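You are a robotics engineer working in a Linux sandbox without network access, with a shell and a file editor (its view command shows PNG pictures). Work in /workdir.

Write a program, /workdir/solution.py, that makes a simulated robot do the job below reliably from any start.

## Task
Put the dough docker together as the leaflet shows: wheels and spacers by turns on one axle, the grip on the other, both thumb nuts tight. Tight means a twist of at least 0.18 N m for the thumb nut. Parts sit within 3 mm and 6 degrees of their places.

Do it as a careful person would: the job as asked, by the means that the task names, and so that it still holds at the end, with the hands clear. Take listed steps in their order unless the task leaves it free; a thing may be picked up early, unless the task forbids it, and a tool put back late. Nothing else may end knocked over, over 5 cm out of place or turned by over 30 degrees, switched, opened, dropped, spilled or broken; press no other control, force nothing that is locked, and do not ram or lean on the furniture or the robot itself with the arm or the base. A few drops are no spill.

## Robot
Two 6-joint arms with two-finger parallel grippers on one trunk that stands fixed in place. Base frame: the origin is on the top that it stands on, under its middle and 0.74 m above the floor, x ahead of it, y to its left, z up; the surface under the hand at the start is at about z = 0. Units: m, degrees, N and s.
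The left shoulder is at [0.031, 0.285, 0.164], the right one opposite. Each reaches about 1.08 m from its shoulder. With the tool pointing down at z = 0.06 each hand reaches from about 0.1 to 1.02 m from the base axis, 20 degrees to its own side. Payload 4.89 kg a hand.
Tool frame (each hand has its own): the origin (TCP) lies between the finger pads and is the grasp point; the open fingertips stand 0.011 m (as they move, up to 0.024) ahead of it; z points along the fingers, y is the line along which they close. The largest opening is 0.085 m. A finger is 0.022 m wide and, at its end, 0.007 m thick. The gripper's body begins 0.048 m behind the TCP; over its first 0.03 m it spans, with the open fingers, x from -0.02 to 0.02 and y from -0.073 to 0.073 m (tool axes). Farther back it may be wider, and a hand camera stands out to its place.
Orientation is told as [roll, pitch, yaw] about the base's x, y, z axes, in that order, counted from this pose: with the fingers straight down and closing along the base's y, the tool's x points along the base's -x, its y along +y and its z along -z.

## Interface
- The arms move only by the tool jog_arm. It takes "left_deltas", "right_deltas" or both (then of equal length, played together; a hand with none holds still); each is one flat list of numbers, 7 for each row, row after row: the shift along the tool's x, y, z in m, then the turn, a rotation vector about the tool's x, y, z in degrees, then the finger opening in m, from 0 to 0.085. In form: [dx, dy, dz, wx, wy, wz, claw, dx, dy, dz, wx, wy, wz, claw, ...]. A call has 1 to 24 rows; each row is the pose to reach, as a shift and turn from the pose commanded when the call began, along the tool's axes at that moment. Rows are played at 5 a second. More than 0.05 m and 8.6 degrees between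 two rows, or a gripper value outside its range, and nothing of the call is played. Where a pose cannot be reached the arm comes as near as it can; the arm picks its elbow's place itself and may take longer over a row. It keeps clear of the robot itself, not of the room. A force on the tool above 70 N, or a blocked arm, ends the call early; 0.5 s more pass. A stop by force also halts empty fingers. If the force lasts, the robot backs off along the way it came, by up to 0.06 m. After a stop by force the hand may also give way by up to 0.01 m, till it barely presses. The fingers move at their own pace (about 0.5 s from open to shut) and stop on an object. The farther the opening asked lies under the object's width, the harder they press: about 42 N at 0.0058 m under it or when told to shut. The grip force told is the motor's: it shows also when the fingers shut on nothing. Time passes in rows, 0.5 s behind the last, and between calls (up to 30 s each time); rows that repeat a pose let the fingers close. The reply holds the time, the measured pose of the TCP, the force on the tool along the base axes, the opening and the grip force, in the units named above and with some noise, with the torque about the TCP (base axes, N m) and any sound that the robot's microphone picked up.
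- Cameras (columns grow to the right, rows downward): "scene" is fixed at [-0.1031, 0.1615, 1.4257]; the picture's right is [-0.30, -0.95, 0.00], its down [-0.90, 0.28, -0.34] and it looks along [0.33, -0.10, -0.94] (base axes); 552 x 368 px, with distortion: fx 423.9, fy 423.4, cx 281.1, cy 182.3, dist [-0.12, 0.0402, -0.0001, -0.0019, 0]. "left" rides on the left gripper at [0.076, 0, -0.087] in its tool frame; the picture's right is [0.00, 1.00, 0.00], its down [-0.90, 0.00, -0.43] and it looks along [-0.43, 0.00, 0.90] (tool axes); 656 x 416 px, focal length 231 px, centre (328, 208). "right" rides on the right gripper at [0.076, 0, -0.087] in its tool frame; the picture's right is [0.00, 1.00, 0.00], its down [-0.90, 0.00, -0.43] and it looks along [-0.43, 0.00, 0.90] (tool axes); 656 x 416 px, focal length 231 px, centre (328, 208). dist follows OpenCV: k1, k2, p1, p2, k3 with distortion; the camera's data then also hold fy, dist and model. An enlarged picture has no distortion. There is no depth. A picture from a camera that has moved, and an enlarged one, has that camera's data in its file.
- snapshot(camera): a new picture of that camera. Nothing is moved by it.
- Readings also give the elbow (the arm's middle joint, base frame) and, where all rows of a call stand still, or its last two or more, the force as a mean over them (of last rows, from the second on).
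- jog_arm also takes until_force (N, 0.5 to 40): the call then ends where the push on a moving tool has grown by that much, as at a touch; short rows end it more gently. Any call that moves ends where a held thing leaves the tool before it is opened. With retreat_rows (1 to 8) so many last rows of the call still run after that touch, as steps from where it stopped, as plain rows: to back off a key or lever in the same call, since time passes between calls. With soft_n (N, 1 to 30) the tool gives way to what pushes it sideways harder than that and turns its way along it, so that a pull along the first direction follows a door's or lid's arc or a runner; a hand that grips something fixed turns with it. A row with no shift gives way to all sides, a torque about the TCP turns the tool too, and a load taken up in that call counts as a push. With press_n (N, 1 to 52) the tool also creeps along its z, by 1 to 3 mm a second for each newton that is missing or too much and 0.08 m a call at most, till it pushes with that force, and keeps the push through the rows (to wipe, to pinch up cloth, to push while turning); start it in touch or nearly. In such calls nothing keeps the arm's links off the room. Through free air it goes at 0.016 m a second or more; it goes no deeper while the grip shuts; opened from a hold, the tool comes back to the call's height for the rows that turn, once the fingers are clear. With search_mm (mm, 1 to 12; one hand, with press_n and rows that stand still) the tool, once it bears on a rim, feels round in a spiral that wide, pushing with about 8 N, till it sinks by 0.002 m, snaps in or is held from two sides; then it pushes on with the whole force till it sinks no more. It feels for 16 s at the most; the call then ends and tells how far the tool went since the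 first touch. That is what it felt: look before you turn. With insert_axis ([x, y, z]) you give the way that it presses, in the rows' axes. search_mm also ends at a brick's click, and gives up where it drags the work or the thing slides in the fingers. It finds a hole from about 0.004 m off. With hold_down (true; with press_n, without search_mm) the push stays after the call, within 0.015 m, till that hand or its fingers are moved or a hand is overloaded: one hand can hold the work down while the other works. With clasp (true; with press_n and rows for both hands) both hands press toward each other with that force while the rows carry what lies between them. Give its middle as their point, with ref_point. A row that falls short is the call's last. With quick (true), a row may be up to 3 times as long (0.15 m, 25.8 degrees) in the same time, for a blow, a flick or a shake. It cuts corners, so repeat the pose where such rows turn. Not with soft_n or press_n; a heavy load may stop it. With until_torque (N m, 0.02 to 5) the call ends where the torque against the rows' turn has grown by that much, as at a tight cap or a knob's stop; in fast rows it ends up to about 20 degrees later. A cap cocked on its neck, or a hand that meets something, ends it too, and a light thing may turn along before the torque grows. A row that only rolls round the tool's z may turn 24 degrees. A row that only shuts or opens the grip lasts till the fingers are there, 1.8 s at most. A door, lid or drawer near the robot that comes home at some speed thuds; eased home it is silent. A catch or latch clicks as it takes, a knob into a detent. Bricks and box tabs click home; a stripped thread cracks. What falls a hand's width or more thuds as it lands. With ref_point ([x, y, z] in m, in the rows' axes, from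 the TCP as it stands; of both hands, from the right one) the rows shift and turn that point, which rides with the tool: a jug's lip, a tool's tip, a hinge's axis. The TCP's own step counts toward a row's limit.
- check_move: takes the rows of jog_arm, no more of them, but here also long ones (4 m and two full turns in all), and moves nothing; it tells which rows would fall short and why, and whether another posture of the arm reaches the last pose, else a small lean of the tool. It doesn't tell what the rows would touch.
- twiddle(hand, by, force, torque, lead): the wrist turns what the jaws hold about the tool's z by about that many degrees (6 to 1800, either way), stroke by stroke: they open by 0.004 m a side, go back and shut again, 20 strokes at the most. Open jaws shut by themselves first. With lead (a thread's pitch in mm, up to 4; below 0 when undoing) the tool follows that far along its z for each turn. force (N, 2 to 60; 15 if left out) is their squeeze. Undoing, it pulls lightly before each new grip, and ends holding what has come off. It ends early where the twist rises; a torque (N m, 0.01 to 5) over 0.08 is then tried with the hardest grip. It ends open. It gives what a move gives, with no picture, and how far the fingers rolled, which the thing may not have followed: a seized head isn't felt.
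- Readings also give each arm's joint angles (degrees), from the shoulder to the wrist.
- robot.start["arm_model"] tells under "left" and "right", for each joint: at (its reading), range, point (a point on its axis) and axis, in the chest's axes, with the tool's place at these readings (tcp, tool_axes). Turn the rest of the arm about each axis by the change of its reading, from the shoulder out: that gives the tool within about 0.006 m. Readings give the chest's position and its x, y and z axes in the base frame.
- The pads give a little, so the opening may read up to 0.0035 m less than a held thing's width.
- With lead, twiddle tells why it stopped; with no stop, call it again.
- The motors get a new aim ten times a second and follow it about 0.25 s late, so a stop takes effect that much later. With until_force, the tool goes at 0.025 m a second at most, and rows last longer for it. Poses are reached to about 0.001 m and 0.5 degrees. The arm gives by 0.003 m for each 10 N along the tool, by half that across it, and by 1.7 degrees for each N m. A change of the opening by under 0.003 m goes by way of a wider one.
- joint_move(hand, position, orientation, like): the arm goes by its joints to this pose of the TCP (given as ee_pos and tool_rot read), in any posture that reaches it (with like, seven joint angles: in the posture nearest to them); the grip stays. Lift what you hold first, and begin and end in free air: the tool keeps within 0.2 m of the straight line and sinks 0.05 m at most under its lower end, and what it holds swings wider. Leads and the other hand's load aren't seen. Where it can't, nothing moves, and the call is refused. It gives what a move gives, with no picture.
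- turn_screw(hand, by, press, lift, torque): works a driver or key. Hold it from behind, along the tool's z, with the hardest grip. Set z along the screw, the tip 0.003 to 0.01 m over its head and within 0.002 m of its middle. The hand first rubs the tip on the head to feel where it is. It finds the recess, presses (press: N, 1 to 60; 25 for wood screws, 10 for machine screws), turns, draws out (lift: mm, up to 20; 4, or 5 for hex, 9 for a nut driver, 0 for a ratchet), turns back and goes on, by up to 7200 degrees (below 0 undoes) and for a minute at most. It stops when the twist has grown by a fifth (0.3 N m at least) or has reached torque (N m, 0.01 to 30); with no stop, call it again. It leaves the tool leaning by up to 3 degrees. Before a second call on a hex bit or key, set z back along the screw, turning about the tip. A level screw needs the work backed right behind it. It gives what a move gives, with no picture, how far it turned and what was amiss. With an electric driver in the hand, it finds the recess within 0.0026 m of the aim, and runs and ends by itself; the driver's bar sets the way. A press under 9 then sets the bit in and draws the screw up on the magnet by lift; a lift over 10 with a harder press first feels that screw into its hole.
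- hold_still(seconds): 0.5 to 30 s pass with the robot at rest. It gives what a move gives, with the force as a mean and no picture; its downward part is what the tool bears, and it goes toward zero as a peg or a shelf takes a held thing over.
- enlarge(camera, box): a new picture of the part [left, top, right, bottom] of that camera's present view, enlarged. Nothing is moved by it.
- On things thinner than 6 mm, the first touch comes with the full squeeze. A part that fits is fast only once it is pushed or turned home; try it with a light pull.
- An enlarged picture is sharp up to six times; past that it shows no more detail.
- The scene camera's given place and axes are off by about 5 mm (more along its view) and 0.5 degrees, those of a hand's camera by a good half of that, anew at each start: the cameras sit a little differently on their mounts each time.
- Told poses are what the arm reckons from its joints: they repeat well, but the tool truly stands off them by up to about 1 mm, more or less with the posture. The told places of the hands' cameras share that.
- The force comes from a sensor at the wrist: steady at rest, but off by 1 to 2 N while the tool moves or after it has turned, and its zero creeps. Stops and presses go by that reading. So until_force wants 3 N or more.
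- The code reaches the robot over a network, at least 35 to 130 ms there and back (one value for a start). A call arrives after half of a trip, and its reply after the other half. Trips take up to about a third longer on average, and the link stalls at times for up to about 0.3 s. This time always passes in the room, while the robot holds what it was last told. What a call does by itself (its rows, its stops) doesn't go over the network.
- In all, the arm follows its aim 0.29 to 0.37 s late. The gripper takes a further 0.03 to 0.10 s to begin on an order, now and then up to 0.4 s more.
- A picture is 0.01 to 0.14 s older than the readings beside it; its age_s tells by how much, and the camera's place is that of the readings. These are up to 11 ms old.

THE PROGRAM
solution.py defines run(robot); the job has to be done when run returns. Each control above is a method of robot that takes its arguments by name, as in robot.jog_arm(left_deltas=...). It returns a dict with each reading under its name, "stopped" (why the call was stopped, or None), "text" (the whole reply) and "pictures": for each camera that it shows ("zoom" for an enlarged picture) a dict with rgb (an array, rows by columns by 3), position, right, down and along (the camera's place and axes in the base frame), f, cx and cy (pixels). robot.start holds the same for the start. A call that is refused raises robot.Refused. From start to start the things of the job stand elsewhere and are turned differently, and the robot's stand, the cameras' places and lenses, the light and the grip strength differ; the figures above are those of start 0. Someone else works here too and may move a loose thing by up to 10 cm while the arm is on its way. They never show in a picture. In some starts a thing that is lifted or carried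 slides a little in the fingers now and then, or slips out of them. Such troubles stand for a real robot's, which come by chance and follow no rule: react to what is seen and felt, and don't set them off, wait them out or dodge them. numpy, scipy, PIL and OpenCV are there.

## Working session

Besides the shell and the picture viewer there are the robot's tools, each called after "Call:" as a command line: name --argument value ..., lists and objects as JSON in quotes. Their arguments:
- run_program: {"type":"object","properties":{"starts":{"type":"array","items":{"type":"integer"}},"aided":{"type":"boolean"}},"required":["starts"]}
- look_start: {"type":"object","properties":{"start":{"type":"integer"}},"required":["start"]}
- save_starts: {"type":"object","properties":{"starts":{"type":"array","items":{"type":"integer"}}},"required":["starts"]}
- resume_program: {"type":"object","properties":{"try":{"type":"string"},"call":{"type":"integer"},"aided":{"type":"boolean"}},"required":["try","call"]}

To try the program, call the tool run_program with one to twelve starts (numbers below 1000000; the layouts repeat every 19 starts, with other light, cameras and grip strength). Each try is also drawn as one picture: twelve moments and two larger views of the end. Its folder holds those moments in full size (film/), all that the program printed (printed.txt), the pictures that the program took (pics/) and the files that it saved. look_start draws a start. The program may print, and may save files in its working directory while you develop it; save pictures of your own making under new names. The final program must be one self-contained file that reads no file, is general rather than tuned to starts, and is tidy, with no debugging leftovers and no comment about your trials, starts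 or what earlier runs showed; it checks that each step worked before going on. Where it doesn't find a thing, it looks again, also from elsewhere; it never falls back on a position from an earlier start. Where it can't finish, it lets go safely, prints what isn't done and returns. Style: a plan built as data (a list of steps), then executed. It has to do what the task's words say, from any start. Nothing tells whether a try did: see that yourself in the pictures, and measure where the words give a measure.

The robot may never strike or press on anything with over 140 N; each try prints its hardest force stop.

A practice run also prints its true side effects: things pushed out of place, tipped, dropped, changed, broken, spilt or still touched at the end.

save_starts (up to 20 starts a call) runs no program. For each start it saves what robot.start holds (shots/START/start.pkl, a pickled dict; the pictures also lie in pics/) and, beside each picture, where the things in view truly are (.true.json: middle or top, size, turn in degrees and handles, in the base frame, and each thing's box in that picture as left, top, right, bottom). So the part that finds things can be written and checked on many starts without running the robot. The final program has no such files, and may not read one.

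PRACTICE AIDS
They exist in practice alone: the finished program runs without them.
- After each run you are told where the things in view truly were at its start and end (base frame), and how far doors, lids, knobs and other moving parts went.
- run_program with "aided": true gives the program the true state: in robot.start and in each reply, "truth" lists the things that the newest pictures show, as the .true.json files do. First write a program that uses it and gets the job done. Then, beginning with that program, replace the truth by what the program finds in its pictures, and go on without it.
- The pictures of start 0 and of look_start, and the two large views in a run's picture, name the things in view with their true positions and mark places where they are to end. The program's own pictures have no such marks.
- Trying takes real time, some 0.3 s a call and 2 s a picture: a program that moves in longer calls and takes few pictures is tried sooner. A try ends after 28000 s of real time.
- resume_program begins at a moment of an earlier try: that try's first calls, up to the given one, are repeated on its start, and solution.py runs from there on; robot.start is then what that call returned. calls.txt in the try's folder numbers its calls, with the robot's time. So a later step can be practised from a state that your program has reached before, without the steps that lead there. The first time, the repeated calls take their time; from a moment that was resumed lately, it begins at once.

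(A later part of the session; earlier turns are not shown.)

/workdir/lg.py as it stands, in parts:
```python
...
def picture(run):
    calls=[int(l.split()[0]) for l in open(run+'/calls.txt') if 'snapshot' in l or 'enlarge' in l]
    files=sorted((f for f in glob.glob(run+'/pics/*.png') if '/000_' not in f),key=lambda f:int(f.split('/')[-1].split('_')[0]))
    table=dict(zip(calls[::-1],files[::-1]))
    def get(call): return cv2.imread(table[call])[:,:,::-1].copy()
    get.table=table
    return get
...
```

Call:
run_program --starts '[152,153,154,155,156,157,158]' --aided false

```text
start 152: the program ran to its end; ended at 774 s after 543 calls; force stops 0; side effects: none; picture: runs/033_start152/film.png
truly, at the start (base frame, m): docker frame middle [0.251, 0.029, 0.063], turned -100.0 degrees; spiked wheel middle [0.293, 0.357, 0.02], turned 64.0 degrees; spacer middle [0.179, -0.15, 0.007], turned -137.0 degrees; spiked wheel middle [0.211, 0.171, 0.02], turned 73.0 degrees; spacer middle [0.3, -0.148, 0.019], turned 77.0 degrees; spiked wheel middle [0.39, 0.348, 0.02], turned -158.0 degrees; spacer middle [0.146, -0.092, 0.007], turned 116.0 degrees; spiked wheel middle [0.346, 0.178, 0.02], turned 5.0 degrees; wooden grip middle [0.326, -0.348, 0.014], turned -1.0 degrees; side plate middle [0.44, -0.165, 0.027], turned -90.0 degrees; thumb nut middle [0.382, -0.098, 0.02], turned -129.0 degrees; thumb nut middle [0.389, -0.145, 0.02], turned -78.0 degrees; dough docker leaflet middle [0.605, 0.03, 0.133], turned -90.0 degrees; drying board middle [0.355, -0.18, 0.019], turned -90.0 degrees; drying board middle [0.339, 0.254, 0.006], turned -95.0 degrees; rack foot middle [0.645, 0.45, 0.013], turned -90.0 degrees
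truly, at the end (base frame, m): docker frame middle [0.252, 0.028, 0.063], turned -103.0 degrees; spiked wheel middle [0.262, 0.075, 0.013], turned 45.0 degrees; spiked wheel middle [0.262, 0.075, 0.042], turned 49.0 degrees; spiked wheel middle [0.262, 0.075, 0.071], turned -177.0 degrees; spacer middle [0.262, 0.075, 0.085], turned 90.0 degrees; spiked wheel middle [0.262, 0.075, 0.1], turned -11.0 degrees; wooden grip middle [0.241, -0.018, 0.057], turned 39.0 degrees; side plate middle [0.252, 0.028, 0.112], turned -103.0 degrees; thumb nut middle [0.241, -0.019, 0.122], turned -165.0 degrees; thumb nut middle [0.262, 0.075, 0.122], turned -27.0 degrees; drying board middle [0.339, 0.254, 0.006], turned -95.0 degrees; rack foot middle [0.645, 0.45, 0.013], turned -90.0 degrees; drying board middle [0.355, -0.18, 0.019], turned -90.0 degrees
done, slide on: wheel, wheel axle, 5 mm up
done, slide on: spacer, wheel axle, 21 mm up
done, slide on: wheel, wheel axle, 34 mm up
done, slide on: spacer, wheel axle, 50 mm up
done, slide on: wheel, wheel axle, 63 mm up
done, slide on: spacer, wheel axle, 79 mm up
done, slide on: wheel, wheel axle, 92 mm up
done, slide on: grip, grip axle, 5 mm up
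done, slide on: side plate, axles, 109 mm up
done, screw on: nut, wheel axle, 114 mm up
done, screw on: nut, grip axle, 114 mm up

start 153: the program ran to its end; ended at 887 s after 567 calls; force stops 0; side effects: none; picture: runs/033_start153/film.png
truly, at the start (base frame, m): docker frame middle [0.215, 0.055, 0.063], turned 164.0 degrees; spiked wheel middle [0.235, 0.356, 0.016], turned 176.0 degrees; spacer middle [0.163, -0.107, 0.01], turned -64.0 degrees; spiked wheel middle [0.125, 0.208, 0.008], turned 49.0 degrees; spacer middle [0.221, -0.166, 0.019], turned -88.0 degrees; spiked wheel middle [0.352, 0.252, 0.02], turned 114.0 degrees; spacer middle [0.113, -0.171, 0.007], turned 168.0 degrees; spiked wheel middle [0.313, 0.158, 0.02], turned -123.0 degrees; wooden grip middle [0.404, -0.25, 0.064], turned 17.0 degrees; side plate middle [0.391, -0.147, 0.027], turned -88.0 degrees; thumb nut middle [0.333, -0.073, 0.02], turned 83.0 degrees; thumb nut middle [0.282, -0.173, 0.02], turned 8.0 degrees; dough docker leaflet middle [0.554, 0.039, 0.133], turned -88.0 degrees; rack foot middle [0.595, 0.45, 0.013], turned -90.0 degrees; drying board middle [0.306, -0.165, 0.019], turned -88.0 degrees; drying board middle [0.291, 0.237, 0.006], turned -99.0 degrees
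truly, at the end (base frame, m): docker frame middle [0.215, 0.056, 0.063], turned 166.0 degrees; spiked wheel middle [0.261, 0.044, 0.1], turned 138.0 degrees; spiked wheel middle [0.261, 0.044, 0.042], turned 151.0 degrees; spiked wheel middle [0.261, 0.044, 0.071], turned -177.0 degrees; spiked wheel middle [0.261, 0.044, 0.013], turned -60.0 degrees; wooden grip middle [0.168, 0.067, 0.057], turned 6.0 degrees; side plate middle [0.215, 0.056, 0.112], turned 166.0 degrees; thumb nut middle [0.261, 0.044, 0.122], turned 107.0 degrees; thumb nut middle [0.168, 0.068, 0.122], turned 64.0 degrees; rack foot middle [0.595, 0.45, 0.013], turned -90.0 degrees; drying board middle [0.291, 0.237, 0.006], turned -99.0 degrees; drying board middle [0.306, -0.165, 0.019], turned -88.0 degrees
done, slide on: wheel, wheel axle, 5 mm up
slide on: spacer, wheel axle, 21 mm up: the spacer has been moved
done, slide on: spacer, wheel axle, 21 mm up
done, slide on: wheel, wheel axle, 34 mm up
done, slide on: spacer, wheel axle, 50 mm up
done, slide on: wheel, wheel axle, 63 mm up
done, slide on: spacer, wheel axle, 79 mm up
done, slide on: wheel, wheel axle, 92 mm up
done, slide on: grip, grip axle, 5 mm up
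done, slide on: side plate, axles, 109 mm up
done, screw on: nut, wheel axle, 114 mm up
done, screw on: nut, grip axle, 114 mm up

start 154: the program ran to its end; ended at 956 s after 624 calls; force stops 0; side effects: none; picture: runs/033_start154/film.png
truly, at the start (base frame, m): docker frame middle [0.095, 0.123, 0.063], turned -94.0 degrees; spiked wheel middle [0.167, 0.346, 0.015], turned 127.0 degrees; spacer middle [0.279, 0.111, 0.007], turned 73.0 degrees; spiked wheel middle [0.23, 0.242, 0.02], turned -79.0 degrees; spacer middle [0.255, -0.173, 0.019], turned -20.0 degrees; spiked wheel middle [0.347, 0.421, 0.008], turned -135.0 degrees; spiked wheel middle [0.326, 0.219, 0.02], turned -9.0 degrees; wooden grip middle [0.393, -0.236, 0.064], turned 135.0 degrees; side plate middle [0.394, -0.134, 0.027], turned -91.0 degrees; thumb nut middle [0.355, 0.005, 0.008], turned 9.0 degrees; thumb nut middle [0.304, -0.156, 0.02], turned 94.0 degrees; dough docker leaflet middle [0.557, 0.106, 0.133], turned -92.0 degrees; drying board middle [0.309, -0.147, 0.019], turned -91.0 degrees; rack foot middle [0.595, 0.5, 0.013], turned -90.0 degrees
truly, at the end (base frame, m): docker frame middle [0.093, 0.118, 0.063], turned -104.0 degrees; spiked wheel middle [0.105, 0.164, 0.1], turned 146.0 degrees; spiked wheel middle [0.105, 0.164, 0.042], turned -69.0 degrees; spiked wheel middle [0.105, 0.164, 0.071], turned 131.0 degrees; spiked wheel middle [0.106, 0.164, 0.013], turned -60.0 degrees; wooden grip middle [0.082, 0.072, 0.057], turned 175.0 degrees; side plate middle [0.094, 0.118, 0.112], turned -105.0 degrees; thumb nut middle [0.105, 0.164, 0.122], turned 1.0 degrees; thumb nut middle [0.081, 0.071, 0.122], turned 35.0 degrees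; drying board middle [0.305, 0.29, 0.006], turned -90.0 degrees; rack foot middle [0.595, 0.5, 0.013], turned -90.0 degrees; drying board middle [0.309, -0.147, 0.019], turned -91.0 degrees
done, slide on: wheel, wheel axle, 5 mm up
done, slide on: spacer, wheel axle, 21 mm up
slide on: wheel, wheel axle, 34 mm up: the wheel has been moved
done, slide on: wheel, wheel axle, 34 mm up
done, slide on: spacer, wheel axle, 50 mm up
done, slide on: wheel, wheel axle, 63 mm up
done, slide on: spacer, wheel axle, 79 mm up
done, slide on: wheel, wheel axle, 92 mm up
done, slide on: grip, grip axle, 5 mm up
done, slide on: side plate, axles, 109 mm up
done, screw on: nut, wheel axle, 114 mm up
done, screw on: nut, grip axle, 114 mm up

start 155: the program ran to its end; ended at 790 s after 515 calls; force stops 0; side effects: none; picture: runs/033_start155/film.png
truly, at the start (base frame, m): docker frame middle [0.249, -0.041, 0.063], turned 8.0 degrees; spiked wheel middle [0.279, 0.14, 0.02], turned -69.0 degrees; spacer middle [0.237, -0.15, 0.019], turned 87.0 degrees; spiked wheel middle [0.309, 0.04, 0.008], turned -17.0 degrees; spacer middle [0.276, -0.21, 0.019], turned 159.0 degrees; spiked wheel middle [0.391, 0.2, 0.02], turned 131.0 degrees; spacer middle [0.259, -0.322, 0.019], turned -139.0 degrees; spiked wheel middle [0.432, 0.074, 0.008], turned -61.0 degrees; wooden grip middle [0.44, -0.308, 0.064], turned 124.0 degrees; side plate middle [0.42, -0.209, 0.027], turned -88.0 degrees; thumb nut middle [0.352, -0.129, 0.02], turned -130.0 degrees; thumb nut middle [0.337, -0.209, 0.02], turned -50.0 degrees; dough docker leaflet middle [0.608, -0.019, 0.133], turned -89.0 degrees; drying board middle [0.356, 0.203, 0.006], turned -89.0 degrees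; drying board middle [0.336, -0.226, 0.019], turned -88.0 degrees
truly, at the end (base frame, m): docker frame middle [0.249, -0.042, 0.063], turned 7.0 degrees; spiked wheel middle [0.201, -0.048, 0.1], turned -5.0 degrees; spiked wheel middle [0.202, -0.048, 0.042], turned 7.0 degrees; spiked wheel middle [0.202, -0.049, 0.071], turned -156.0 degrees; spiked wheel middle [0.202, -0.048, 0.013], turned -40.0 degrees; wooden grip middle [0.297, -0.036, 0.057], turned 98.0 degrees; side plate middle [0.249, -0.043, 0.112], turned 7.0 degrees; thumb nut middle [0.297, -0.037, 0.122], turned -19.0 degrees; thumb nut middle [0.201, -0.048, 0.122], turned -3.0 degrees; drying board middle [0.336, -0.226, 0.019], turned -88.0 degrees; drying board middle [0.356, 0.203, 0.006], turned -89.0 degrees; rack foot middle [0.645, 0.4, 0.013], turned -90.0 degrees
done, slide on: wheel, wheel axle, 5 mm up
done, slide on: spacer, wheel axle, 21 mm up
done, slide on: wheel, wheel axle, 34 mm up
done, slide on: spacer, wheel axle, 50 mm up
done, slide on: wheel, wheel axle, 63 mm up
done, slide on: spacer, wheel axle, 79 mm up
done, slide on: wheel, wheel axle, 92 mm up
done, slide on: grip, grip axle, 5 mm up
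done, slide on: side plate, axles, 109 mm up
done, screw on: nut, wheel axle, 114 mm up
done, screw on: nut, grip axle, 114 mm up

start 156: the program ran to its end; ended at 801 s after 552 calls; force stops 0; side effects: none; picture: runs/033_start156/film.png
truly, at the start (base frame, m): docker frame middle [0.445, 0.036, 0.063], turned 95.0 degrees; spiked wheel middle [0.206, 0.348, 0.016], turned 10.0 degrees; spacer middle [0.348, -0.02, 0.007], turned -19.0 degrees; spiked wheel middle [0.271, 0.26, 0.02], turned -120.0 degrees; spiked wheel middle [0.335, 0.384, 0.011], turned 80.0 degrees; spacer middle [0.277, -0.246, 0.019], turned 9.0 degrees; spiked wheel middle [0.399, 0.234, 0.02], turned 135.0 degrees; wooden grip middle [0.357, -0.223, 0.064], turned -89.0 degrees; side plate middle [0.441, -0.152, 0.027], turned -89.0 degrees; thumb nut middle [0.297, -0.09, 0.02], turned -6.0 degrees; thumb nut middle [0.35, -0.127, 0.02], turned -114.0 degrees; dough docker leaflet middle [0.607, 0.023, 0.133], turned -88.0 degrees; drying board middle [0.356, -0.168, 0.019], turned -89.0 degrees; drying board middle [0.345, 0.26, 0.006], turned -88.0 degrees; rack foot middle [0.645, 0.45, 0.013], turned -90.0 degrees
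truly, at the end (base frame, m): docker frame middle [0.444, 0.035, 0.063], turned 90.0 degrees; spiked wheel middle [0.444, -0.013, 0.1], turned 79.0 degrees; spacer middle [0.445, -0.012, 0.027], turned 11.0 degrees; spiked wheel middle [0.445, -0.012, 0.042], turned -130.0 degrees; spacer middle [0.444, -0.013, 0.085], turned -148.0 degrees; spiked wheel middle [0.444, -0.012, 0.071], turned 4.0 degrees; spacer middle [0.445, -0.012, 0.056], turned -4.0 degrees; spiked wheel middle [0.445, -0.013, 0.013], turned 149.0 degrees; wooden grip middle [0.444, 0.083, 0.057], turned -117.0 degrees; side plate middle [0.444, 0.035, 0.112], turned 90.0 degrees; thumb nut middle [0.445, -0.013, 0.122], turned 4.0 degrees; thumb nut middle [0.444, 0.083, 0.122], turned 174.0 degrees; drying board middle [0.345, 0.26, 0.006], turned -88.0 degrees; rack foot middle [0.645, 0.45, 0.013], turned -90.0 degrees; drying board middle [0.356, -0.168, 0.019], turned -89.0 degrees
done, slide on: wheel, wheel axle, 5 mm up
done, slide on: spacer, wheel axle, 21 mm up
done, slide on: wheel, wheel axle, 34 mm up
done, slide on: spacer, wheel axle, 50 mm up
done, slide on: wheel, wheel axle, 63 mm up
done, slide on: spacer, wheel axle, 79 mm up
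done, slide on: wheel, wheel axle, 92 mm up
done, slide on: grip, grip axle, 5 mm up
done, slide on: side plate, axles, 109 mm up
done, screw on: nut, wheel axle, 114 mm up
done, screw on: nut, grip axle, 114 mm up

start 157: the program ran to its end; ended at 783 s after 510 calls; force stops 0; side effects: none; picture: runs/033_start157/film.png
truly, at the start (base frame, m): docker frame middle [0.316, 0.039, 0.063], turned -66.0 degrees; spiked wheel middle [0.096, 0.259, 0.008], turned 12.0 degrees; spacer middle [0.165, 0.023, 0.007], turned 85.0 degrees; spiked wheel middle [0.18, 0.192, 0.02], turned -79.0 degrees; spacer middle [0.128, -0.091, 0.018], turned -3.0 degrees; spiked wheel middle [0.276, 0.327, 0.02], turned 62.0 degrees; spacer middle [0.093, -0.226, 0.007], turned -162.0 degrees; spiked wheel middle [0.321, 0.204, 0.02], turned -72.0 degrees; wooden grip middle [0.199, -0.255, 0.064], turned -11.0 degrees; side plate middle [0.333, -0.176, 0.027], turned -92.0 degrees; thumb nut middle [0.214, -0.057, 0.008], turned 26.0 degrees; thumb nut middle [0.202, -0.187, 0.02], turned -77.0 degrees; dough docker leaflet middle [0.497, 0.021, 0.133], turned -90.0 degrees; rack foot middle [0.545, 0.45, 0.013], turned -90.0 degrees; drying board middle [0.248, -0.188, 0.019], turned -92.0 degrees; drying board middle [0.255, 0.24, 0.006], turned -90.0 degrees
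truly, at the end (base frame, m): docker frame middle [0.317, 0.04, 0.063], turned -66.0 degrees; spiked wheel middle [0.298, 0.084, 0.1], turned 53.0 degrees; spiked wheel middle [0.298, 0.084, 0.071], turned -67.0 degrees; spiked wheel middle [0.298, 0.084, 0.042], turned 68.0 degrees; spacer middle [0.298, 0.084, 0.085], turned 177.0 degrees; spiked wheel middle [0.298, 0.084, 0.013], turned -81.0 degrees; wooden grip middle [0.337, -0.003, 0.057], turned 12.0 degrees; side plate middle [0.317, 0.04, 0.112], turned -66.0 degrees; thumb nut middle [0.336, -0.004, 0.122], turned 121.0 degrees; thumb nut middle [0.298, 0.084, 0.122], turned -80.0 degrees; rack foot middle [0.545, 0.45, 0.013], turned -90.0 degrees; drying board middle [0.255, 0.24, 0.006], turned -90.0 degrees; drying board middle [0.248, -0.188, 0.019], turned -92.0 degrees
done, slide on: wheel, wheel axle, 5 mm up
done, slide on: spacer, wheel axle, 21 mm up
done, slide on: wheel, wheel axle, 34 mm up
done, slide on: spacer, wheel axle, 50 mm up
done, slide on: wheel, wheel axle, 63 mm up
done, slide on: spacer, wheel axle, 79 mm up
done, slide on: wheel, wheel axle, 92 mm up
done, slide on: grip, grip axle, 5 mm up
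done, slide on: side plate, axles, 109 mm up
done, screw on: nut, wheel axle, 114 mm up
done, screw on: nut, grip axle, 114 mm up

start 158: the program ran to its end; ended at 860 s after 573 calls; force stops 0; side effects: none; picture: runs/033_start158/film.png
truly, at the start (base frame, m): docker frame middle [0.421, 0.036, 0.063], turned -143.0 degrees; spiked wheel middle [0.289, 0.368, 0.015], turned 59.0 degrees; spacer middle [0.132, -0.083, 0.007], turned -118.0 degrees; spiked wheel middle [0.234, 0.216, 0.02], turned 157.0 degrees; spacer middle [0.17, -0.029, 0.007], turned -1.0 degrees; spiked wheel middle [0.412, 0.331, 0.02], turned -167.0 degrees; spacer middle [0.208, -0.261, 0.01], turned 91.0 degrees; spiked wheel middle [0.411, 0.156, 0.02], turned 100.0 degrees; wooden grip middle [0.311, -0.248, 0.064], turned 162.0 degrees; side plate middle [0.44, -0.165, 0.027], turned -90.0 degrees; thumb nut middle [0.332, -0.056, 0.008], turned -81.0 degrees; thumb nut middle [0.325, -0.137, 0.02], turned -147.0 degrees; dough docker leaflet middle [0.605, 0.03, 0.133], turned -90.0 degrees; rack foot middle [0.645, 0.45, 0.013], turned -90.0 degrees; drying board middle [0.355, -0.18, 0.019], turned -90.0 degrees; drying board middle [0.343, 0.253, 0.006], turned -93.0 degrees
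truly, at the end (base frame, m): docker frame middle [0.419, 0.035, 0.063], turned -145.0 degrees; spiked wheel middle [0.459, 0.062, 0.1], turned 97.0 degrees; spiked wheel middle [0.458, 0.062, 0.013], turned 93.0 degrees; spacer middle [0.458, 0.062, 0.027], turned -51.0 degrees; spiked wheel middle [0.458, 0.062, 0.071], turned 126.0 degrees; spiked wheel middle [0.458, 0.062, 0.042], turned 35.0 degrees; wooden grip middle [0.379, 0.008, 0.057], turned -175.0 degrees; side plate middle [0.419, 0.035, 0.112], turned -145.0 degrees; thumb nut middle [0.458, 0.062, 0.122], turned -4.0 degrees; thumb nut middle [0.379, 0.007, 0.122], turned -156.0 degrees; drying board middle [0.343, 0.253, 0.006], turned -93.0 degrees; rack foot middle [0.645, 0.45, 0.013], turned -90.0 degrees; drying board middle [0.355, -0.18, 0.019], turned -90.0 degrees
done, slide on: wheel, wheel axle, 5 mm up
done, slide on: spacer, wheel axle, 21 mm up
done, slide on: wheel, wheel axle, 34 mm up
slide on: spacer, wheel axle, 50 mm up: the spacer has been moved
done, slide on: spacer, wheel axle, 50 mm up
done, slide on: wheel, wheel axle, 63 mm up
done, slide on: spacer, wheel axle, 79 mm up
done, slide on: wheel, wheel axle, 92 mm up
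done, slide on: grip, grip axle, 5 mm up
done, slide on: side plate, axles, 109 mm up
done, screw on: nut, wheel axle, 114 mm up
done, screw on: nut, grip axle, 114 mm up
```

```bash
cd /workdir && cp solution.py tmp/solution_033.py && ls runs/033_start152 runs/033_start152/film && cat > ends.py <<'E'
import sys,glob,cv2,numpy as np
ims=[]
for run in sorted(glob.glob(f'runs/{sys.argv[1]}_start*')):
    f=sorted(glob.glob(run+'/pics/*_zoom.png'),key=lambda f:int(f.split('/')[-1].split('_')[0]))[-1]
    a=cv2.resize(cv2.imread(f),(380,241),interpolation=cv2.INTER_AREA)
    s=cv2.imread(sorted(glob.glob(run+'/film/*.png'))[-1]); s=cv2.resize(s,(362,241),interpolation=cv2.INTER_AREA)
    im=np.hstack([s,a]); cv2.putText(im,run[5:],(3,14),0,.5,(0,255,255)); ims.append(im)
while len(ims)%2: ims.append(ims[0]*0)
cv2.imwrite('tmp/ends.png',np.vstack([np.hstack(ims[k:k+2]) for k in range(0,len(ims),2)]))
E
python3 ends.py 033
```

```text
runs/033_start152:
calls.txt
film
film.png
pics
printed.txt
solution.py

runs/033_start152/film:
00_0s.png
01_52s.png
02_92s.png
03_115s.png
04_151s.png
05_188s.png
06_260s.png
07_327s.png
08_407s.png
09_508s.png
10_697s.png
11_774s.png
```

View /workdir/tmp/ends.png

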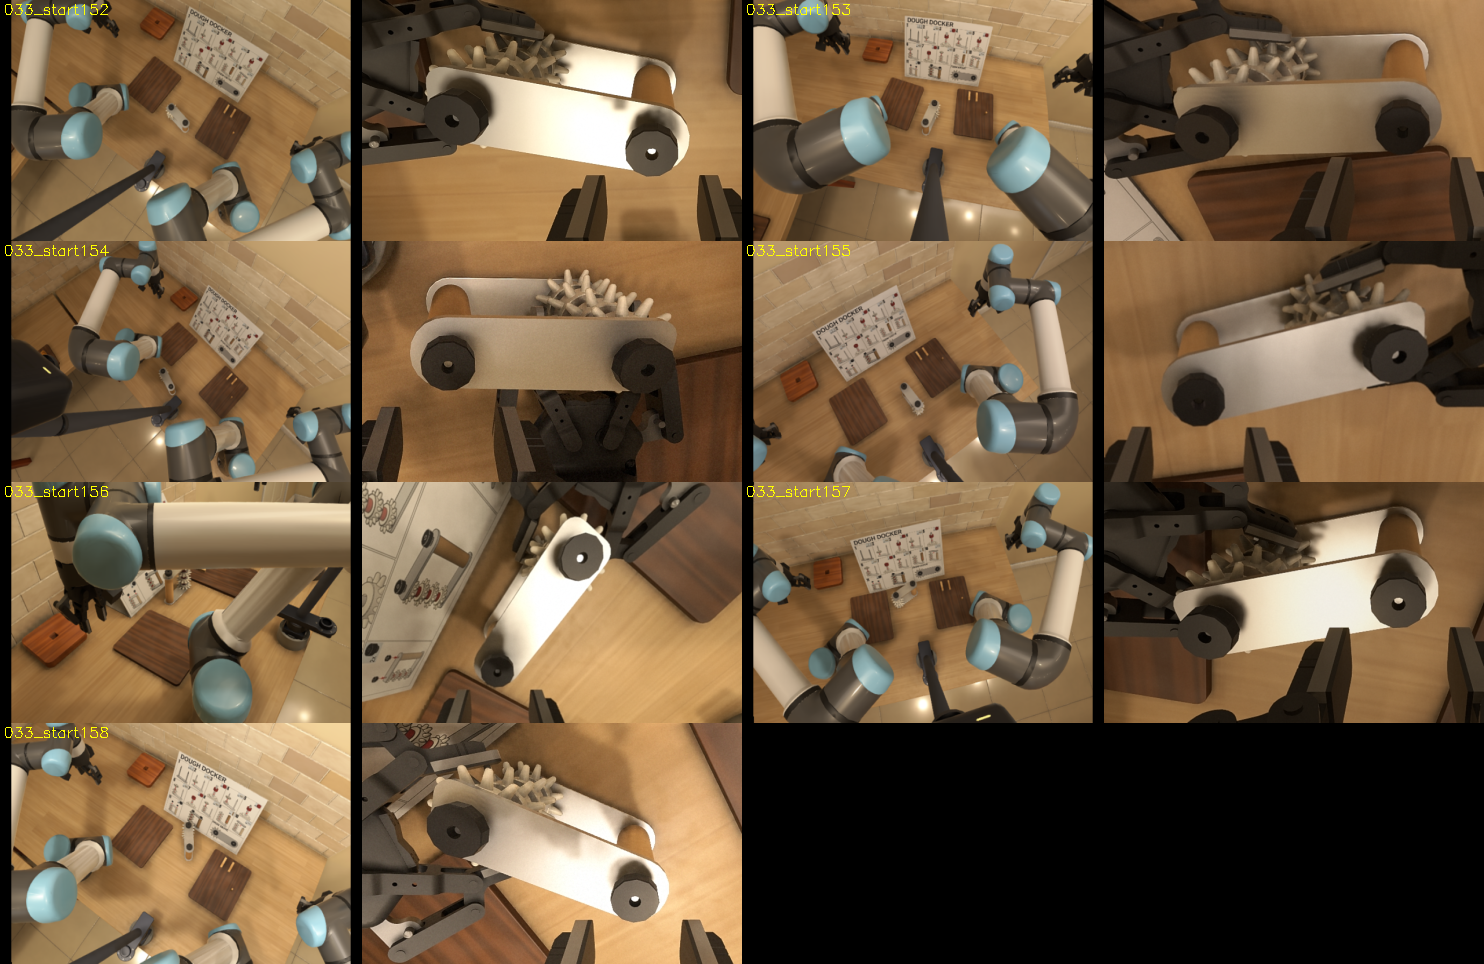

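Call:
run_program --starts '[159,160,161,162,163,164,165]' --aided false

```text
start 159: the program ran to its end; ended at 959 s after 641 calls; force stops 0; side effects: none; picture: runs/034_start159/film.png
truly, at the start (base frame, m): docker frame middle [0.198, 0.032, 0.063], turned 59.0 degrees; spiked wheel middle [0.207, 0.247, 0.02], turned -120.0 degrees; spiked wheel middle [0.158, 0.159, 0.016], turned -99.0 degrees; spiked wheel middle [0.385, 0.281, 0.02], turned -151.0 degrees; spacer middle [0.133, -0.212, 0.007], turned -128.0 degrees; spiked wheel middle [0.337, 0.162, 0.02], turned -110.0 degrees; wooden grip middle [0.334, -0.372, 0.014], turned -171.0 degrees; side plate middle [0.382, -0.179, 0.027], turned -87.0 degrees; thumb nut middle [0.261, -0.138, 0.02], turned -73.0 degrees; thumb nut middle [0.251, -0.195, 0.02], turned 41.0 degrees; dough docker leaflet middle [0.555, 0.03, 0.133], turned -90.0 degrees; drying board middle [0.298, -0.198, 0.019], turned -87.0 degrees; drying board middle [0.302, 0.243, 0.006], turned -97.0 degrees; rack foot middle [0.595, 0.45, 0.013], turned -90.0 degrees
truly, at the end (base frame, m): docker frame middle [0.198, 0.034, 0.063], turned 53.0 degrees; spiked wheel middle [0.17, -0.005, 0.1], turned -125.0 degrees; spiked wheel middle [0.169, -0.004, 0.013], turned -156.0 degrees; spiked wheel middle [0.17, -0.005, 0.071], turned -108.0 degrees; wooden grip middle [0.226, 0.072, 0.057], turned -146.0 degrees; side plate middle [0.198, 0.033, 0.112], turned 54.0 degrees; thumb nut middle [0.169, -0.005, 0.122], turned 1.0 degrees; thumb nut middle [0.227, 0.072, 0.122], turned 59.0 degrees; drying board middle [0.302, 0.243, 0.006], turned -97.0 degrees; rack foot middle [0.595, 0.45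, 0.013], turned -90.0 degrees; drying board middle [0.298, -0.198, 0.019], turned -87.0 degrees
done, slide on: wheel, wheel axle, 5 mm up
done, slide on: spacer, wheel axle, 21 mm up
done, slide on: wheel, wheel axle, 34 mm up
done, slide on: spacer, wheel axle, 50 mm up
done, slide on: wheel, wheel axle, 63 mm up
slide on: spacer, wheel axle, 79 mm up: the spacer has been moved
done, slide on: spacer, wheel axle, 79 mm up
done, slide on: wheel, wheel axle, 92 mm up
done, slide on: grip, grip axle, 5 mm up
done, slide on: side plate, axles, 109 mm up
done, screw on: nut, wheel axle, 114 mm up
done, screw on: nut, grip axle, 114 mm up

start 160: the program ran to its end; ended at 946 s after 634 calls; force stops 0; side effects: none; picture: runs/034_start160/film.png
truly, at the start (base frame, m): docker frame middle [0.308, -0.039, 0.063], turned 0.0 degrees; spiked wheel middle [0.305, 0.337, 0.008], turned 85.0 degrees; spacer middle [0.269, -0.094, 0.01], turned -12.0 degrees; spiked wheel middle [0.182, 0.199, 0.008], turned -79.0 degrees; spacer middle [0.122, -0.12, 0.007], turned 122.0 degrees; spiked wheel middle [0.332, 0.206, 0.02], turned -88.0 degrees; spiked wheel middle [0.339, 0.107, 0.02], turned 4.0 degrees; wooden grip middle [0.36, -0.272, 0.064], turned -91.0 degrees; side plate middle [0.446, -0.204, 0.027], turned -91.0 degrees; thumb nut middle [0.358, -0.122, 0.02], turned -133.0 degrees; thumb nut middle [0.333, -0.172, 0.02], turned -109.0 degrees; dough docker leaflet middle [0.606, -0.016, 0.133], turned -90.0 degrees; drying board middle [0.361, 0.179, 0.006], turned -88.0 degrees; drying board middle [0.361, -0.217, 0.019], turned -91.0 degrees
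truly, at the end (base frame, m): docker frame middle [0.309, -0.037, 0.063], turned -3.0 degrees; spiked wheel middle [0.261, -0.034, 0.042], turned 13.0 degrees; spiked wheel middle [0.261, -0.034, 0.071], turned -93.0 degrees; spacer middle [0.261, -0.034, 0.027], turned 80.0 degrees; spiked wheel middle [0.261, -0.034, 0.013], turned -64.0 degrees; spiked wheel middle [0.261, -0.034, 0.1], turned 27.0 degrees; wooden grip middle [0.357, -0.039, 0.057], turned -55.0 degrees; side plate middle [0.309, -0.037, 0.112], turned -4.0 degrees; thumb nut middle [0.357, -0.04, 0.122], turned 123.0 degrees; thumb nut middle [0.261, -0.034, 0.122], turned -135.0 degrees; drying board middle [0.361, -0.217, 0.019], turned -91.0 degrees; drying board middle [0.361, 0.179, 0.006], turned -88.0 degrees; rack foot middle [0.645, 0.4, 0.013], turned -90.0 degrees
done, slide on: wheel, wheel axle, 5 mm up
done, slide on: spacer, wheel axle, 21 mm up
slide on: wheel, wheel axle, 34 mm up: the wheel is not on the frame
done, slide on: wheel, wheel axle, 34 mm up
done, slide on: spacer, wheel axle, 50 mm up
done, slide on: wheel, wheel axle, 63 mm up
done, slide on: spacer, wheel axle, 79 mm up
done, slide on: wheel, wheel axle, 92 mm up
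done, slide on: grip, grip axle, 5 mm up
done, slide on: side plate, axles, 109 mm up
done, screw on: nut, wheel axle, 114 mm up
done, screw on: nut, grip axle, 114 mm up

start 161: the program ran to its end; ended at 737 s after 526 calls; force stops 0; side effects: none; picture: runs/034_start161/film.png
truly, at the start (base frame, m): docker frame middle [0.158, 0.06, 0.063], turned -14.0 degrees; spiked wheel middle [0.278, 0.422, 0.01], turned 171.0 degrees; spacer middle [0.313, 0.083, 0.007], turned 124.0 degrees; spiked wheel middle [0.271, 0.21, 0.02], turned 79.0 degrees; spacer middle [0.309, 0.026, 0.007], turned 147.0 degrees; spiked wheel middle [0.358, 0.39, 0.016], turned -24.0 degrees; spacer middle [0.246, -0.166, 0.019], turned -166.0 degrees; spiked wheel middle [0.379, 0.228, 0.02], turned -70.0 degrees; wooden grip middle [0.33, -0.18, 0.064], turned 39.0 degrees; side plate middle [0.434, -0.11, 0.027], turned -86.0 degrees; thumb nut middle [0.355, -0.062, 0.02], turned -172.0 degrees; thumb nut middle [0.335, -0.125, 0.02], turned -86.0 degrees; dough docker leaflet middle [0.606, 0.084, 0.133], turned -88.0 degrees; rack foot middle [0.645, 0.5, 0.013], turned -90.0 degrees; drying board middle [0.342, 0.283, 0.006], turned -100.0 degrees; drying board middle [0.35, -0.131, 0.019], turned -86.0 degrees
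truly, at the end (base frame, m): docker frame middle [0.162, 0.063, 0.063], turned -18.0 degrees; spiked wheel middle [0.116, 0.078, 0.071], turned 148.0 degrees; spacer middle [0.116, 0.078, 0.085], turned 76.0 degrees; spiked wheel middle [0.116, 0.078, 0.013], turned 73.0 degrees; spacer middle [0.116, 0.078, 0.027], turned 123.0 degrees; spiked wheel middle [0.116, 0.078, 0.1], turned -92.0 degrees; spacer middle [0.116, 0.078, 0.056], turned -152.0 degrees; spiked wheel middle [0.116, 0.078, 0.042], turned -123.0 degrees; wooden grip middle [0.208, 0.049, 0.057], turned -27.0 degrees; side plate middle [0.162, 0.064, 0.112], turned -18.0 degrees; thumb nut middle [0.116, 0.078, 0.122], turned -81.0 degrees; thumb nut middle [0.207, 0.049, 0.122], turned 22.0 degrees; drying board middle [0.342, 0.283, 0.006], turned -100.0 degrees; rack foot middle [0.645, 0.5, 0.013], turned -90.0 degrees; drying board middle [0.35, -0.131, 0.019], turned -86.0 degrees
done, slide on: wheel, wheel axle, 5 mm up
done, slide on: spacer, wheel axle, 21 mm up
done, slide on: wheel, wheel axle, 34 mm up
done, slide on: spacer, wheel axle, 50 mm up
done, slide on: wheel, wheel axle, 63 mm up
done, slide on: spacer, wheel axle, 79 mm up
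done, slide on: wheel, wheel axle, 92 mm up
done, slide on: grip, grip axle, 5 mm up
done, slide on: side plate, axles, 109 mm up
done, screw on: nut, wheel axle, 114 mm up
done, screw on: nut, grip axle, 114 mm up

start 162: the program ran to its end; ended at 875 s after 587 calls; force stops 0; side effects: none; picture: runs/034_start162/film.png
truly, at the start (base frame, m): docker frame middle [0.194, 0.116, 0.063], turned -95.0 degrees; spiked wheel middle [0.319, 0.232, 0.016], turned -64.0 degrees; spacer middle [0.302, -0.125, 0.019], turned -119.0 degrees; spiked wheel middle [0.395, 0.401, 0.02], turned 17.0 degrees; spacer middle [0.283, -0.166, 0.019], turned 16.0 degrees; spiked wheel middle [0.447, 0.274, 0.02], turned -119.0 degrees; wooden grip middle [0.357, -0.172, 0.064], turned -127.0 degrees; side plate middle [0.432, -0.076, 0.027], turned -90.0 degrees; thumb nut middle [0.332, -0.026, 0.02], turned -90.0 degrees; thumb nut middle [0.332, -0.084, 0.02], turned -90.0 degrees; dough docker leaflet middle [0.605, 0.13, 0.133], turned -90.0 degrees; drying board middle [0.355, 0.34, 0.006], turned -90.0 degrees; drying board middle [0.346, -0.091, 0.019], turned -90.0 degrees; rack foot middle [0.645, 0.55, 0.013], turned -90.0 degrees
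truly, at the end (base frame, m): docker frame middle [0.193, 0.111, 0.063], turned -97.0 degrees; spiked wheel middle [0.199, 0.159, 0.1], turned -21.0 degrees; spacer middle [0.199, 0.159, 0.085], turned 110.0 degrees; spiked wheel middle [0.199, 0.159, 0.071], turned -20.0 degrees; spiked wheel middle [0.199, 0.159, 0.042], turned -6.0 degrees; spiked wheel middle [0.199, 0.159, 0.013], turned -158.0 degrees; wooden grip middle [0.188, 0.063, 0.057], turned -52.0 degrees; side plate middle [0.194, 0.111, 0.112], turned -97.0 degrees; thumb nut middle [0.188, 0.064, 0.122], turned -31.0 degrees; thumb nut middle [0.199, 0.159, 0.122], turned -119.0 degrees; drying board middle [0.355, 0.34, 0.006], turned -90.0 degrees; rack foot middle [0.645, 0.55, 0.013], turned -90.0 degrees
done, slide on: wheel, wheel axle, 5 mm up
done, slide on: spacer, wheel axle, 21 mm up
done, slide on: wheel, wheel axle, 34 mm up
done, slide on: spacer, wheel axle, 50 mm up
done, slide on: wheel, wheel axle, 63 mm up
done, slide on: spacer, wheel axle, 79 mm up
done, slide on: wheel, wheel axle, 92 mm up
slide on: grip, grip axle, 5 mm up: the right hand did not arrive: stopped in row 8 (right hand): the held thing left the tool; the commanded pose is now the measured one
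done, slide on: grip, grip axle, 5 mm up
done, slide on: side plate, axles, 109 mm up
done, screw on: nut, wheel axle, 114 mm up
done, screw on: nut, grip axle, 114 mm up

start 163: the program ran to its end; ended at 892 s after 589 calls; force stops 0; side effects: none; picture: runs/034_start163/film.png
truly, at the start (base frame, m): docker frame middle [0.265, 0.037, 0.063], turned 171.0 degrees; spiked wheel middle [0.215, 0.34, 0.011], turned -157.0 degrees; spacer middle [0.224, -0.108, 0.012], turned 24.0 degrees; spiked wheel middle [0.191, 0.208, 0.008], turned 176.0 degrees; spacer middle [0.184, -0.035, 0.007], turned 90.0 degrees; spiked wheel middle [0.359, 0.379, 0.008], turned 16.0 degrees; spacer middle [0.193, -0.258, 0.007], turned -83.0 degrees; spiked wheel middle [0.386, 0.289, 0.02], turned -147.0 degrees; wooden grip middle [0.317, -0.218, 0.064], turned 59.0 degrees; side plate middle [0.445, -0.147, 0.027], turned -87.0 degrees; thumb nut middle [0.302, -0.049, 0.008], turned -123.0 degrees; thumb nut middle [0.366, -0.151, 0.02], turned 33.0 degrees; dough docker leaflet middle [0.605, 0.027, 0.133], turned -89.0 degrees; drying board middle [0.361, -0.166, 0.019], turned -87.0 degrees; drying board middle [0.363, 0.249, 0.006], turned -91.0 degrees; rack foot middle [0.645, 0.45, 0.013], turned -90.0 degrees
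truly, at the end (base frame, m): docker frame middle [0.263, 0.038, 0.063], turned 168.0 degrees; spiked wheel middle [0.309, 0.027, 0.1], turned -69.0 degrees; spiked wheel middle [0.31, 0.028, 0.042], turned -25.0 degrees; spiked wheel middle [0.309, 0.027, 0.071], turned 22.0 degrees; spiked wheel middle [0.31, 0.027, 0.013], turned -179.0 degrees; wooden grip middle [0.216, 0.048, 0.057], turned 76.0 degrees; side plate middle [0.263, 0.038, 0.112], turned 167.0 degrees; thumb nut middle [0.31, 0.027, 0.122], turned -95.0 degrees; thumb nut middle [0.216, 0.048, 0.122], turned 41.0 degrees; drying board middle [0.363, 0.249, 0.006], turned -91.0 degrees; rack foot middle [0.645, 0.45, 0.013], turned -90.0 degrees; drying board middle [0.361, -0.166, 0.019], turned -87.0 degrees
slide on: wheel, wheel axle, 5 mm up: the left hand did not arrive: stopped in row 13 (left hand): the held thing left the tool; the commanded pose is now the measured one
done, slide on: wheel, wheel axle, 5 mm up
done, slide on: spacer, wheel axle, 21 mm up
done, slide on: wheel, wheel axle, 34 mm up
done, slide on: spacer, wheel axle, 50 mm up
done, slide on: wheel, wheel axle, 63 mm up
done, slide on: spacer, wheel axle, 79 mm up
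done, slide on: wheel, wheel axle, 92 mm up
done, slide on: grip, grip axle, 5 mm up
done, slide on: side plate, axles, 109 mm up
done, screw on: nut, wheel axle, 114 mm up
done, screw on: nut, grip axle, 114 mm up

start 164: the program ran to its end; ended at 794 s after 520 calls; force stops 0; side effects: none; picture: runs/034_start164/film.png
truly, at the start (base frame, m): docker frame middle [0.256, -0.031, 0.063], turned 93.0 degrees; spiked wheel middle [0.268, 0.284, 0.02], turned 144.0 degrees; spacer middle [0.202, -0.181, 0.007], turned -135.0 degrees; spiked wheel middle [0.254, 0.1, 0.02], turned 136.0 degrees; spacer middle [0.233, -0.235, 0.019], turned 50.0 degrees; spiked wheel middle [0.427, 0.265, 0.02], turned 45.0 degrees; spacer middle [0.168, -0.176, 0.007], turned -69.0 degrees; spiked wheel middle [0.438, 0.098, 0.02], turned -128.0 degrees; wooden grip middle [0.3, -0.292, 0.064], turned 180.0 degrees; side plate middle [0.44, -0.215, 0.027], turned -90.0 degrees; thumb nut middle [0.401, -0.109, 0.008], turned -123.0 degrees; thumb nut middle [0.317, -0.229, 0.02], turned -149.0 degrees; dough docker leaflet middle [0.605, -0.02, 0.133], turned -90.0 degrees; drying board middle [0.355, -0.23, 0.019], turned -90.0 degrees; drying board middle [0.353, 0.193, 0.006], turned -88.0 degrees; rack foot middle [0.645, 0.4, 0.013], turned -90.0 degrees
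truly, at the end (base frame, m): docker frame middle [0.257, -0.031, 0.063], turned 91.0 degrees; spiked wheel middle [0.258, -0.079, 0.071], turned 167.0 degrees; spiked wheel middle [0.258, -0.079, 0.013], turned 168.0 degrees; spacer middle [0.258, -0.079, 0.056], turned 37.0 degrees; spiked wheel middle [0.258, -0.079, 0.1], turned 47.0 degrees; spacer middle [0.258, -0.079, 0.027], turned -76.0 degrees; spiked wheel middle [0.258, -0.079, 0.042], turned -149.0 degrees; wooden grip middle [0.257, 0.017, 0.057], turned -132.0 degrees; side plate middle [0.257, -0.032, 0.112], turned 91.0 degrees; thumb nut middle [0.258, -0.079, 0.122], turned -66.0 degrees; thumb nut middle [0.256, 0.017, 0.122], turned -113.0 degrees; drying board middle [0.355, -0.23, 0.019], turned -90.0 degrees; drying board middle [0.353, 0.193, 0.006], turned -88.0 degrees; rack foot middle [0.645, 0.4, 0.013], turned -90.0 degrees
done, slide on: wheel, wheel axle, 5 mm up
done, slide on: spacer, wheel axle, 21 mm up
done, slide on: wheel, wheel axle, 34 mm up
done, slide on: spacer, wheel axle, 50 mm up
done, slide on: wheel, wheel axle, 63 mm up
done, slide on: spacer, wheel axle, 79 mm up
done, slide on: wheel, wheel axle, 92 mm up
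done, slide on: grip, grip axle, 5 mm up
done, slide on: side plate, axles, 109 mm up
done, screw on: nut, wheel axle, 114 mm up
done, screw on: nut, grip axle, 114 mm up

start 165: the program ran to its end; ended at 1143 s after 746 calls; force stops 0; side effects: none; picture: runs/034_start165/film.png
truly, at the start (base frame, m): docker frame middle [0.182, 0.003, 0.063], turned 171.0 degrees; spiked wheel middle [0.2, 0.283, 0.008], turned 121.0 degrees; spacer middle [0.33, -0.065, 0.007], turned -30.0 degrees; spiked wheel middle [0.182, 0.183, 0.008], turned -64.0 degrees; spacer middle [0.161, -0.182, 0.007], turned 128.0 degrees; spiked wheel middle [0.376, 0.31, 0.014], turned 160.0 degrees; spiked wheel middle [0.363, 0.181, 0.02], turned -21.0 degrees; wooden grip middle [0.324, -0.335, 0.064], turned -125.0 degrees; side plate middle [0.445, -0.229, 0.027], turned -89.0 degrees; thumb nut middle [0.376, -0.163, 0.02], turned 65.0 degrees; thumb nut middle [0.314, -0.251, 0.02], turned -26.0 degrees; dough docker leaflet middle [0.602, -0.048, 0.133], turned -90.0 degrees; drying board middle [0.355, 0.19, 0.006], turned -90.0 degrees; drying board middle [0.36, -0.245, 0.019], turned -89.0 degrees
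truly, at the end (base frame, m): docker frame middle [0.18, 0.004, 0.063], turned 167.0 degrees; spiked wheel middle [0.227, -0.007, 0.042], turned 79.0 degrees; spiked wheel middle [0.227, -0.007, 0.071], turned -135.0 degrees; spiked wheel middle [0.227, -0.007, 0.1], turned 138.0 degrees; spiked wheel middle [0.227, -0.007, 0.013], turned 33.0 degrees; wooden grip middle [0.133, 0.014, 0.057], turned -61.0 degrees; side plate middle [0.18, 0.004, 0.112], turned 167.0 degrees; thumb nut middle [0.134, 0.014, 0.122], turned 130.0 degrees; thumb nut middle [0.227, -0.007, 0.122], turned 38.0 degrees; drying board middle [0.36, -0.245, 0.019], turned -89.0 degrees; drying board middle [0.355, 0.19, 0.006], turned -90.0 degrees; rack foot middle [0.645, 0.4, 0.013], turned -90.0 degrees
done, slide on: wheel, wheel axle, 5 mm up
done, slide on: spacer, wheel axle, 21 mm up
done, slide on: wheel, wheel axle, 34 mm up
done, slide on: spacer, wheel axle, 50 mm up
done, slide on: wheel, wheel axle, 63 mm up
done, slide on: spacer, wheel axle, 79 mm up
done, slide on: wheel, wheel axle, 92 mm up
slide on: grip, grip axle, 5 mm up: the grip has slipped from the fingers
done, slide on: grip, grip axle, 5 mm up
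done, slide on: side plate, axles, 109 mm up
screw on: nut, wheel axle, 114 mm up: the right hand did not arrive: stopped in row 9 (right hand): the held thing left the tool; the commanded pose is now the measured one
done, screw on: nut, wheel axle, 114 mm up
screw on: nut, grip axle, 114 mm up: the nut is not where it was
done, screw on: nut, grip axle, 114 mm up
```

```bash
cd /workdir && cmp solution.py tmp/solution_033.py && cmp solution.py runs/034_start165/solution.py && echo "solution.py is the version that was run" && ls runs | tail -16 && python3 ends.py 034
```

```text
solution.py is the version that was run
031_start150
032_start135
033_start152
033_start153
033_start154
033_start155
033_start156
033_start157
033_start158
034_start159
034_start160
034_start161
034_start162
034_start163
034_start164
034_start165
```

View /workdir/tmp/ends.png

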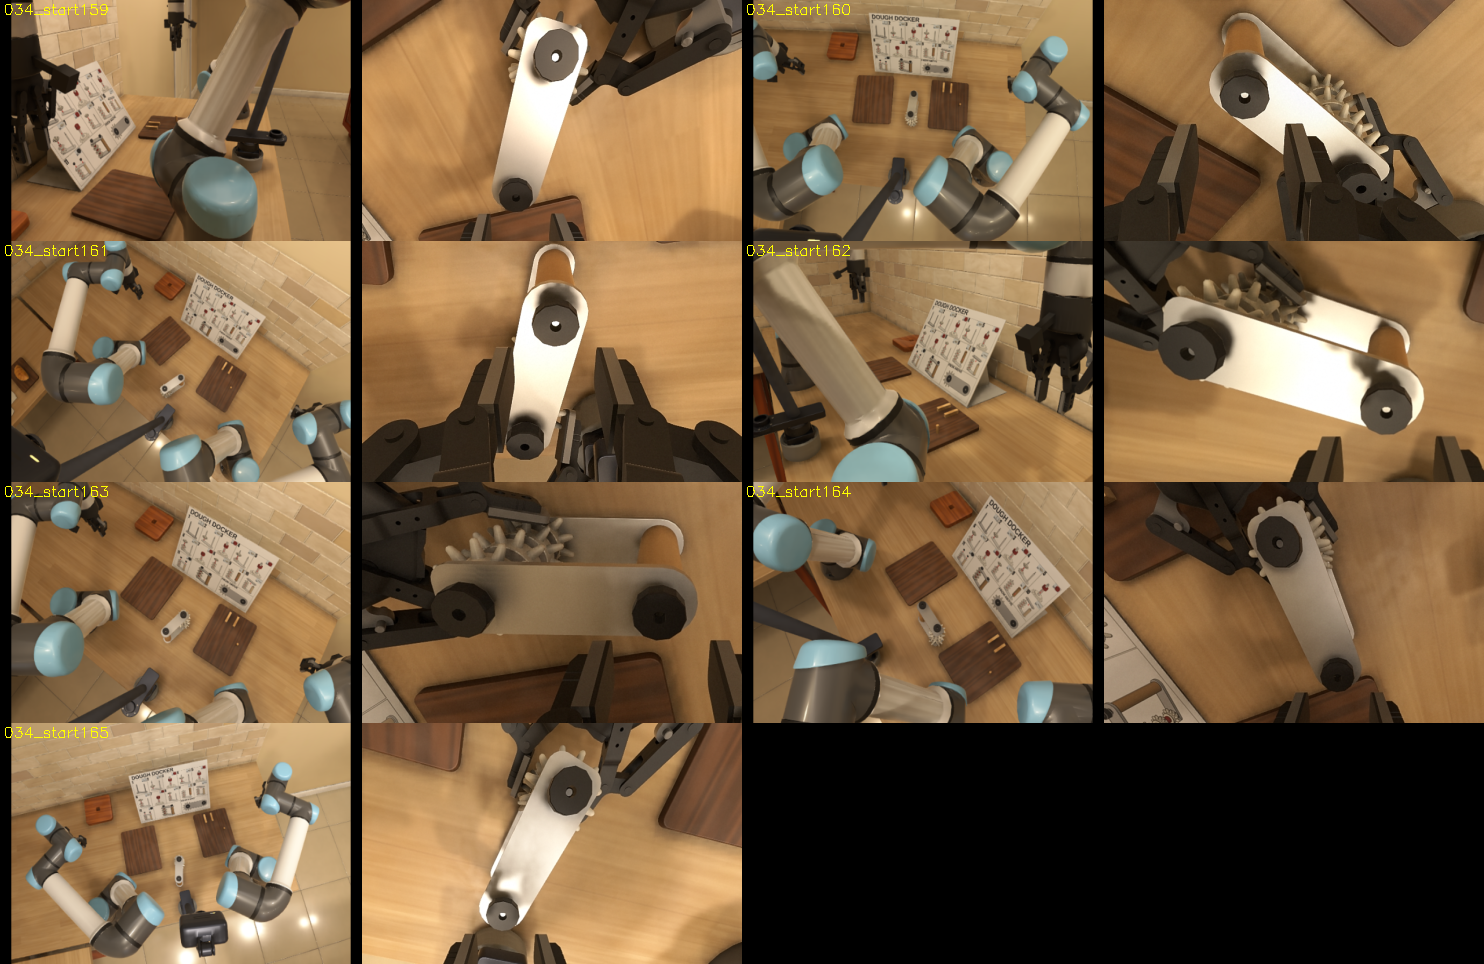

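```bash
cd /workdir && for r in 160 165; do echo == $r; grep -n "hold_still" runs/034_start$r/calls.txt; done; python3 - <<'E'
from lg import *
for r in ('160','165'):
    run='runs/034_start'+r; P=picture(run)
    hs=[int(l.split()[0]) for l in open(run+'/calls.txt') if 'hold_still' in l]
    print(r,hs)
    for h in hs[1:-1]:
        print(h,[(c,P.table[c].split('/')[-1]) for c in sorted(P.table) if h-32<c<h])
E
```

```text
== 160
1:1 1.1 s hold_still
119:119 182.5 s hold_still
628:628 935.1 s hold_still
== 165
1:1 1.1 s hold_still
255:255 379.3 s hold_still
383:383 566.4 s hold_still
578:578 867.5 s hold_still
742:742 1135.1 s hold_still
160 [1, 119, 628]
119 [(90, '106_zoom.png'), (93, '110_zoom.png'), (101, '119_zoom.png'), (104, '123_zoom.png'), (105, '124_zoom.png'), (112, '132_zoom.png'), (115, '135_zoom.png'), (118, '139_zoom.png')]
165 [1, 255, 383, 578, 742]
255 [(226, '257_zoom.png'), (229, '260_zoom.png'), (230, '261_zoom.png'), (237, '269_zoom.png'), (242, '274_right.png'), (243, '275_zoom.png'), (246, '278_zoom.png'), (249, '281_zoom.png')]
383 [(355, '394_zoom.png'), (358, '397_zoom.png'), (359, '398_zoom.png'), (365, '404_zoom.png'), (368, '407_right.png'), (369, '408_zoom.png'), (372, '411_zoom.png'), (375, '414_zoom.png')]
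578 [(549, '596_left.png'), (550, '597_zoom.png'), (553, '600_zoom.png'), (556, '603_zoom.png'), (570, '617_left.png'), (571, '618_zoom.png'), (574, '622_zoom.png'), (577, '625_zoom.png')]
```

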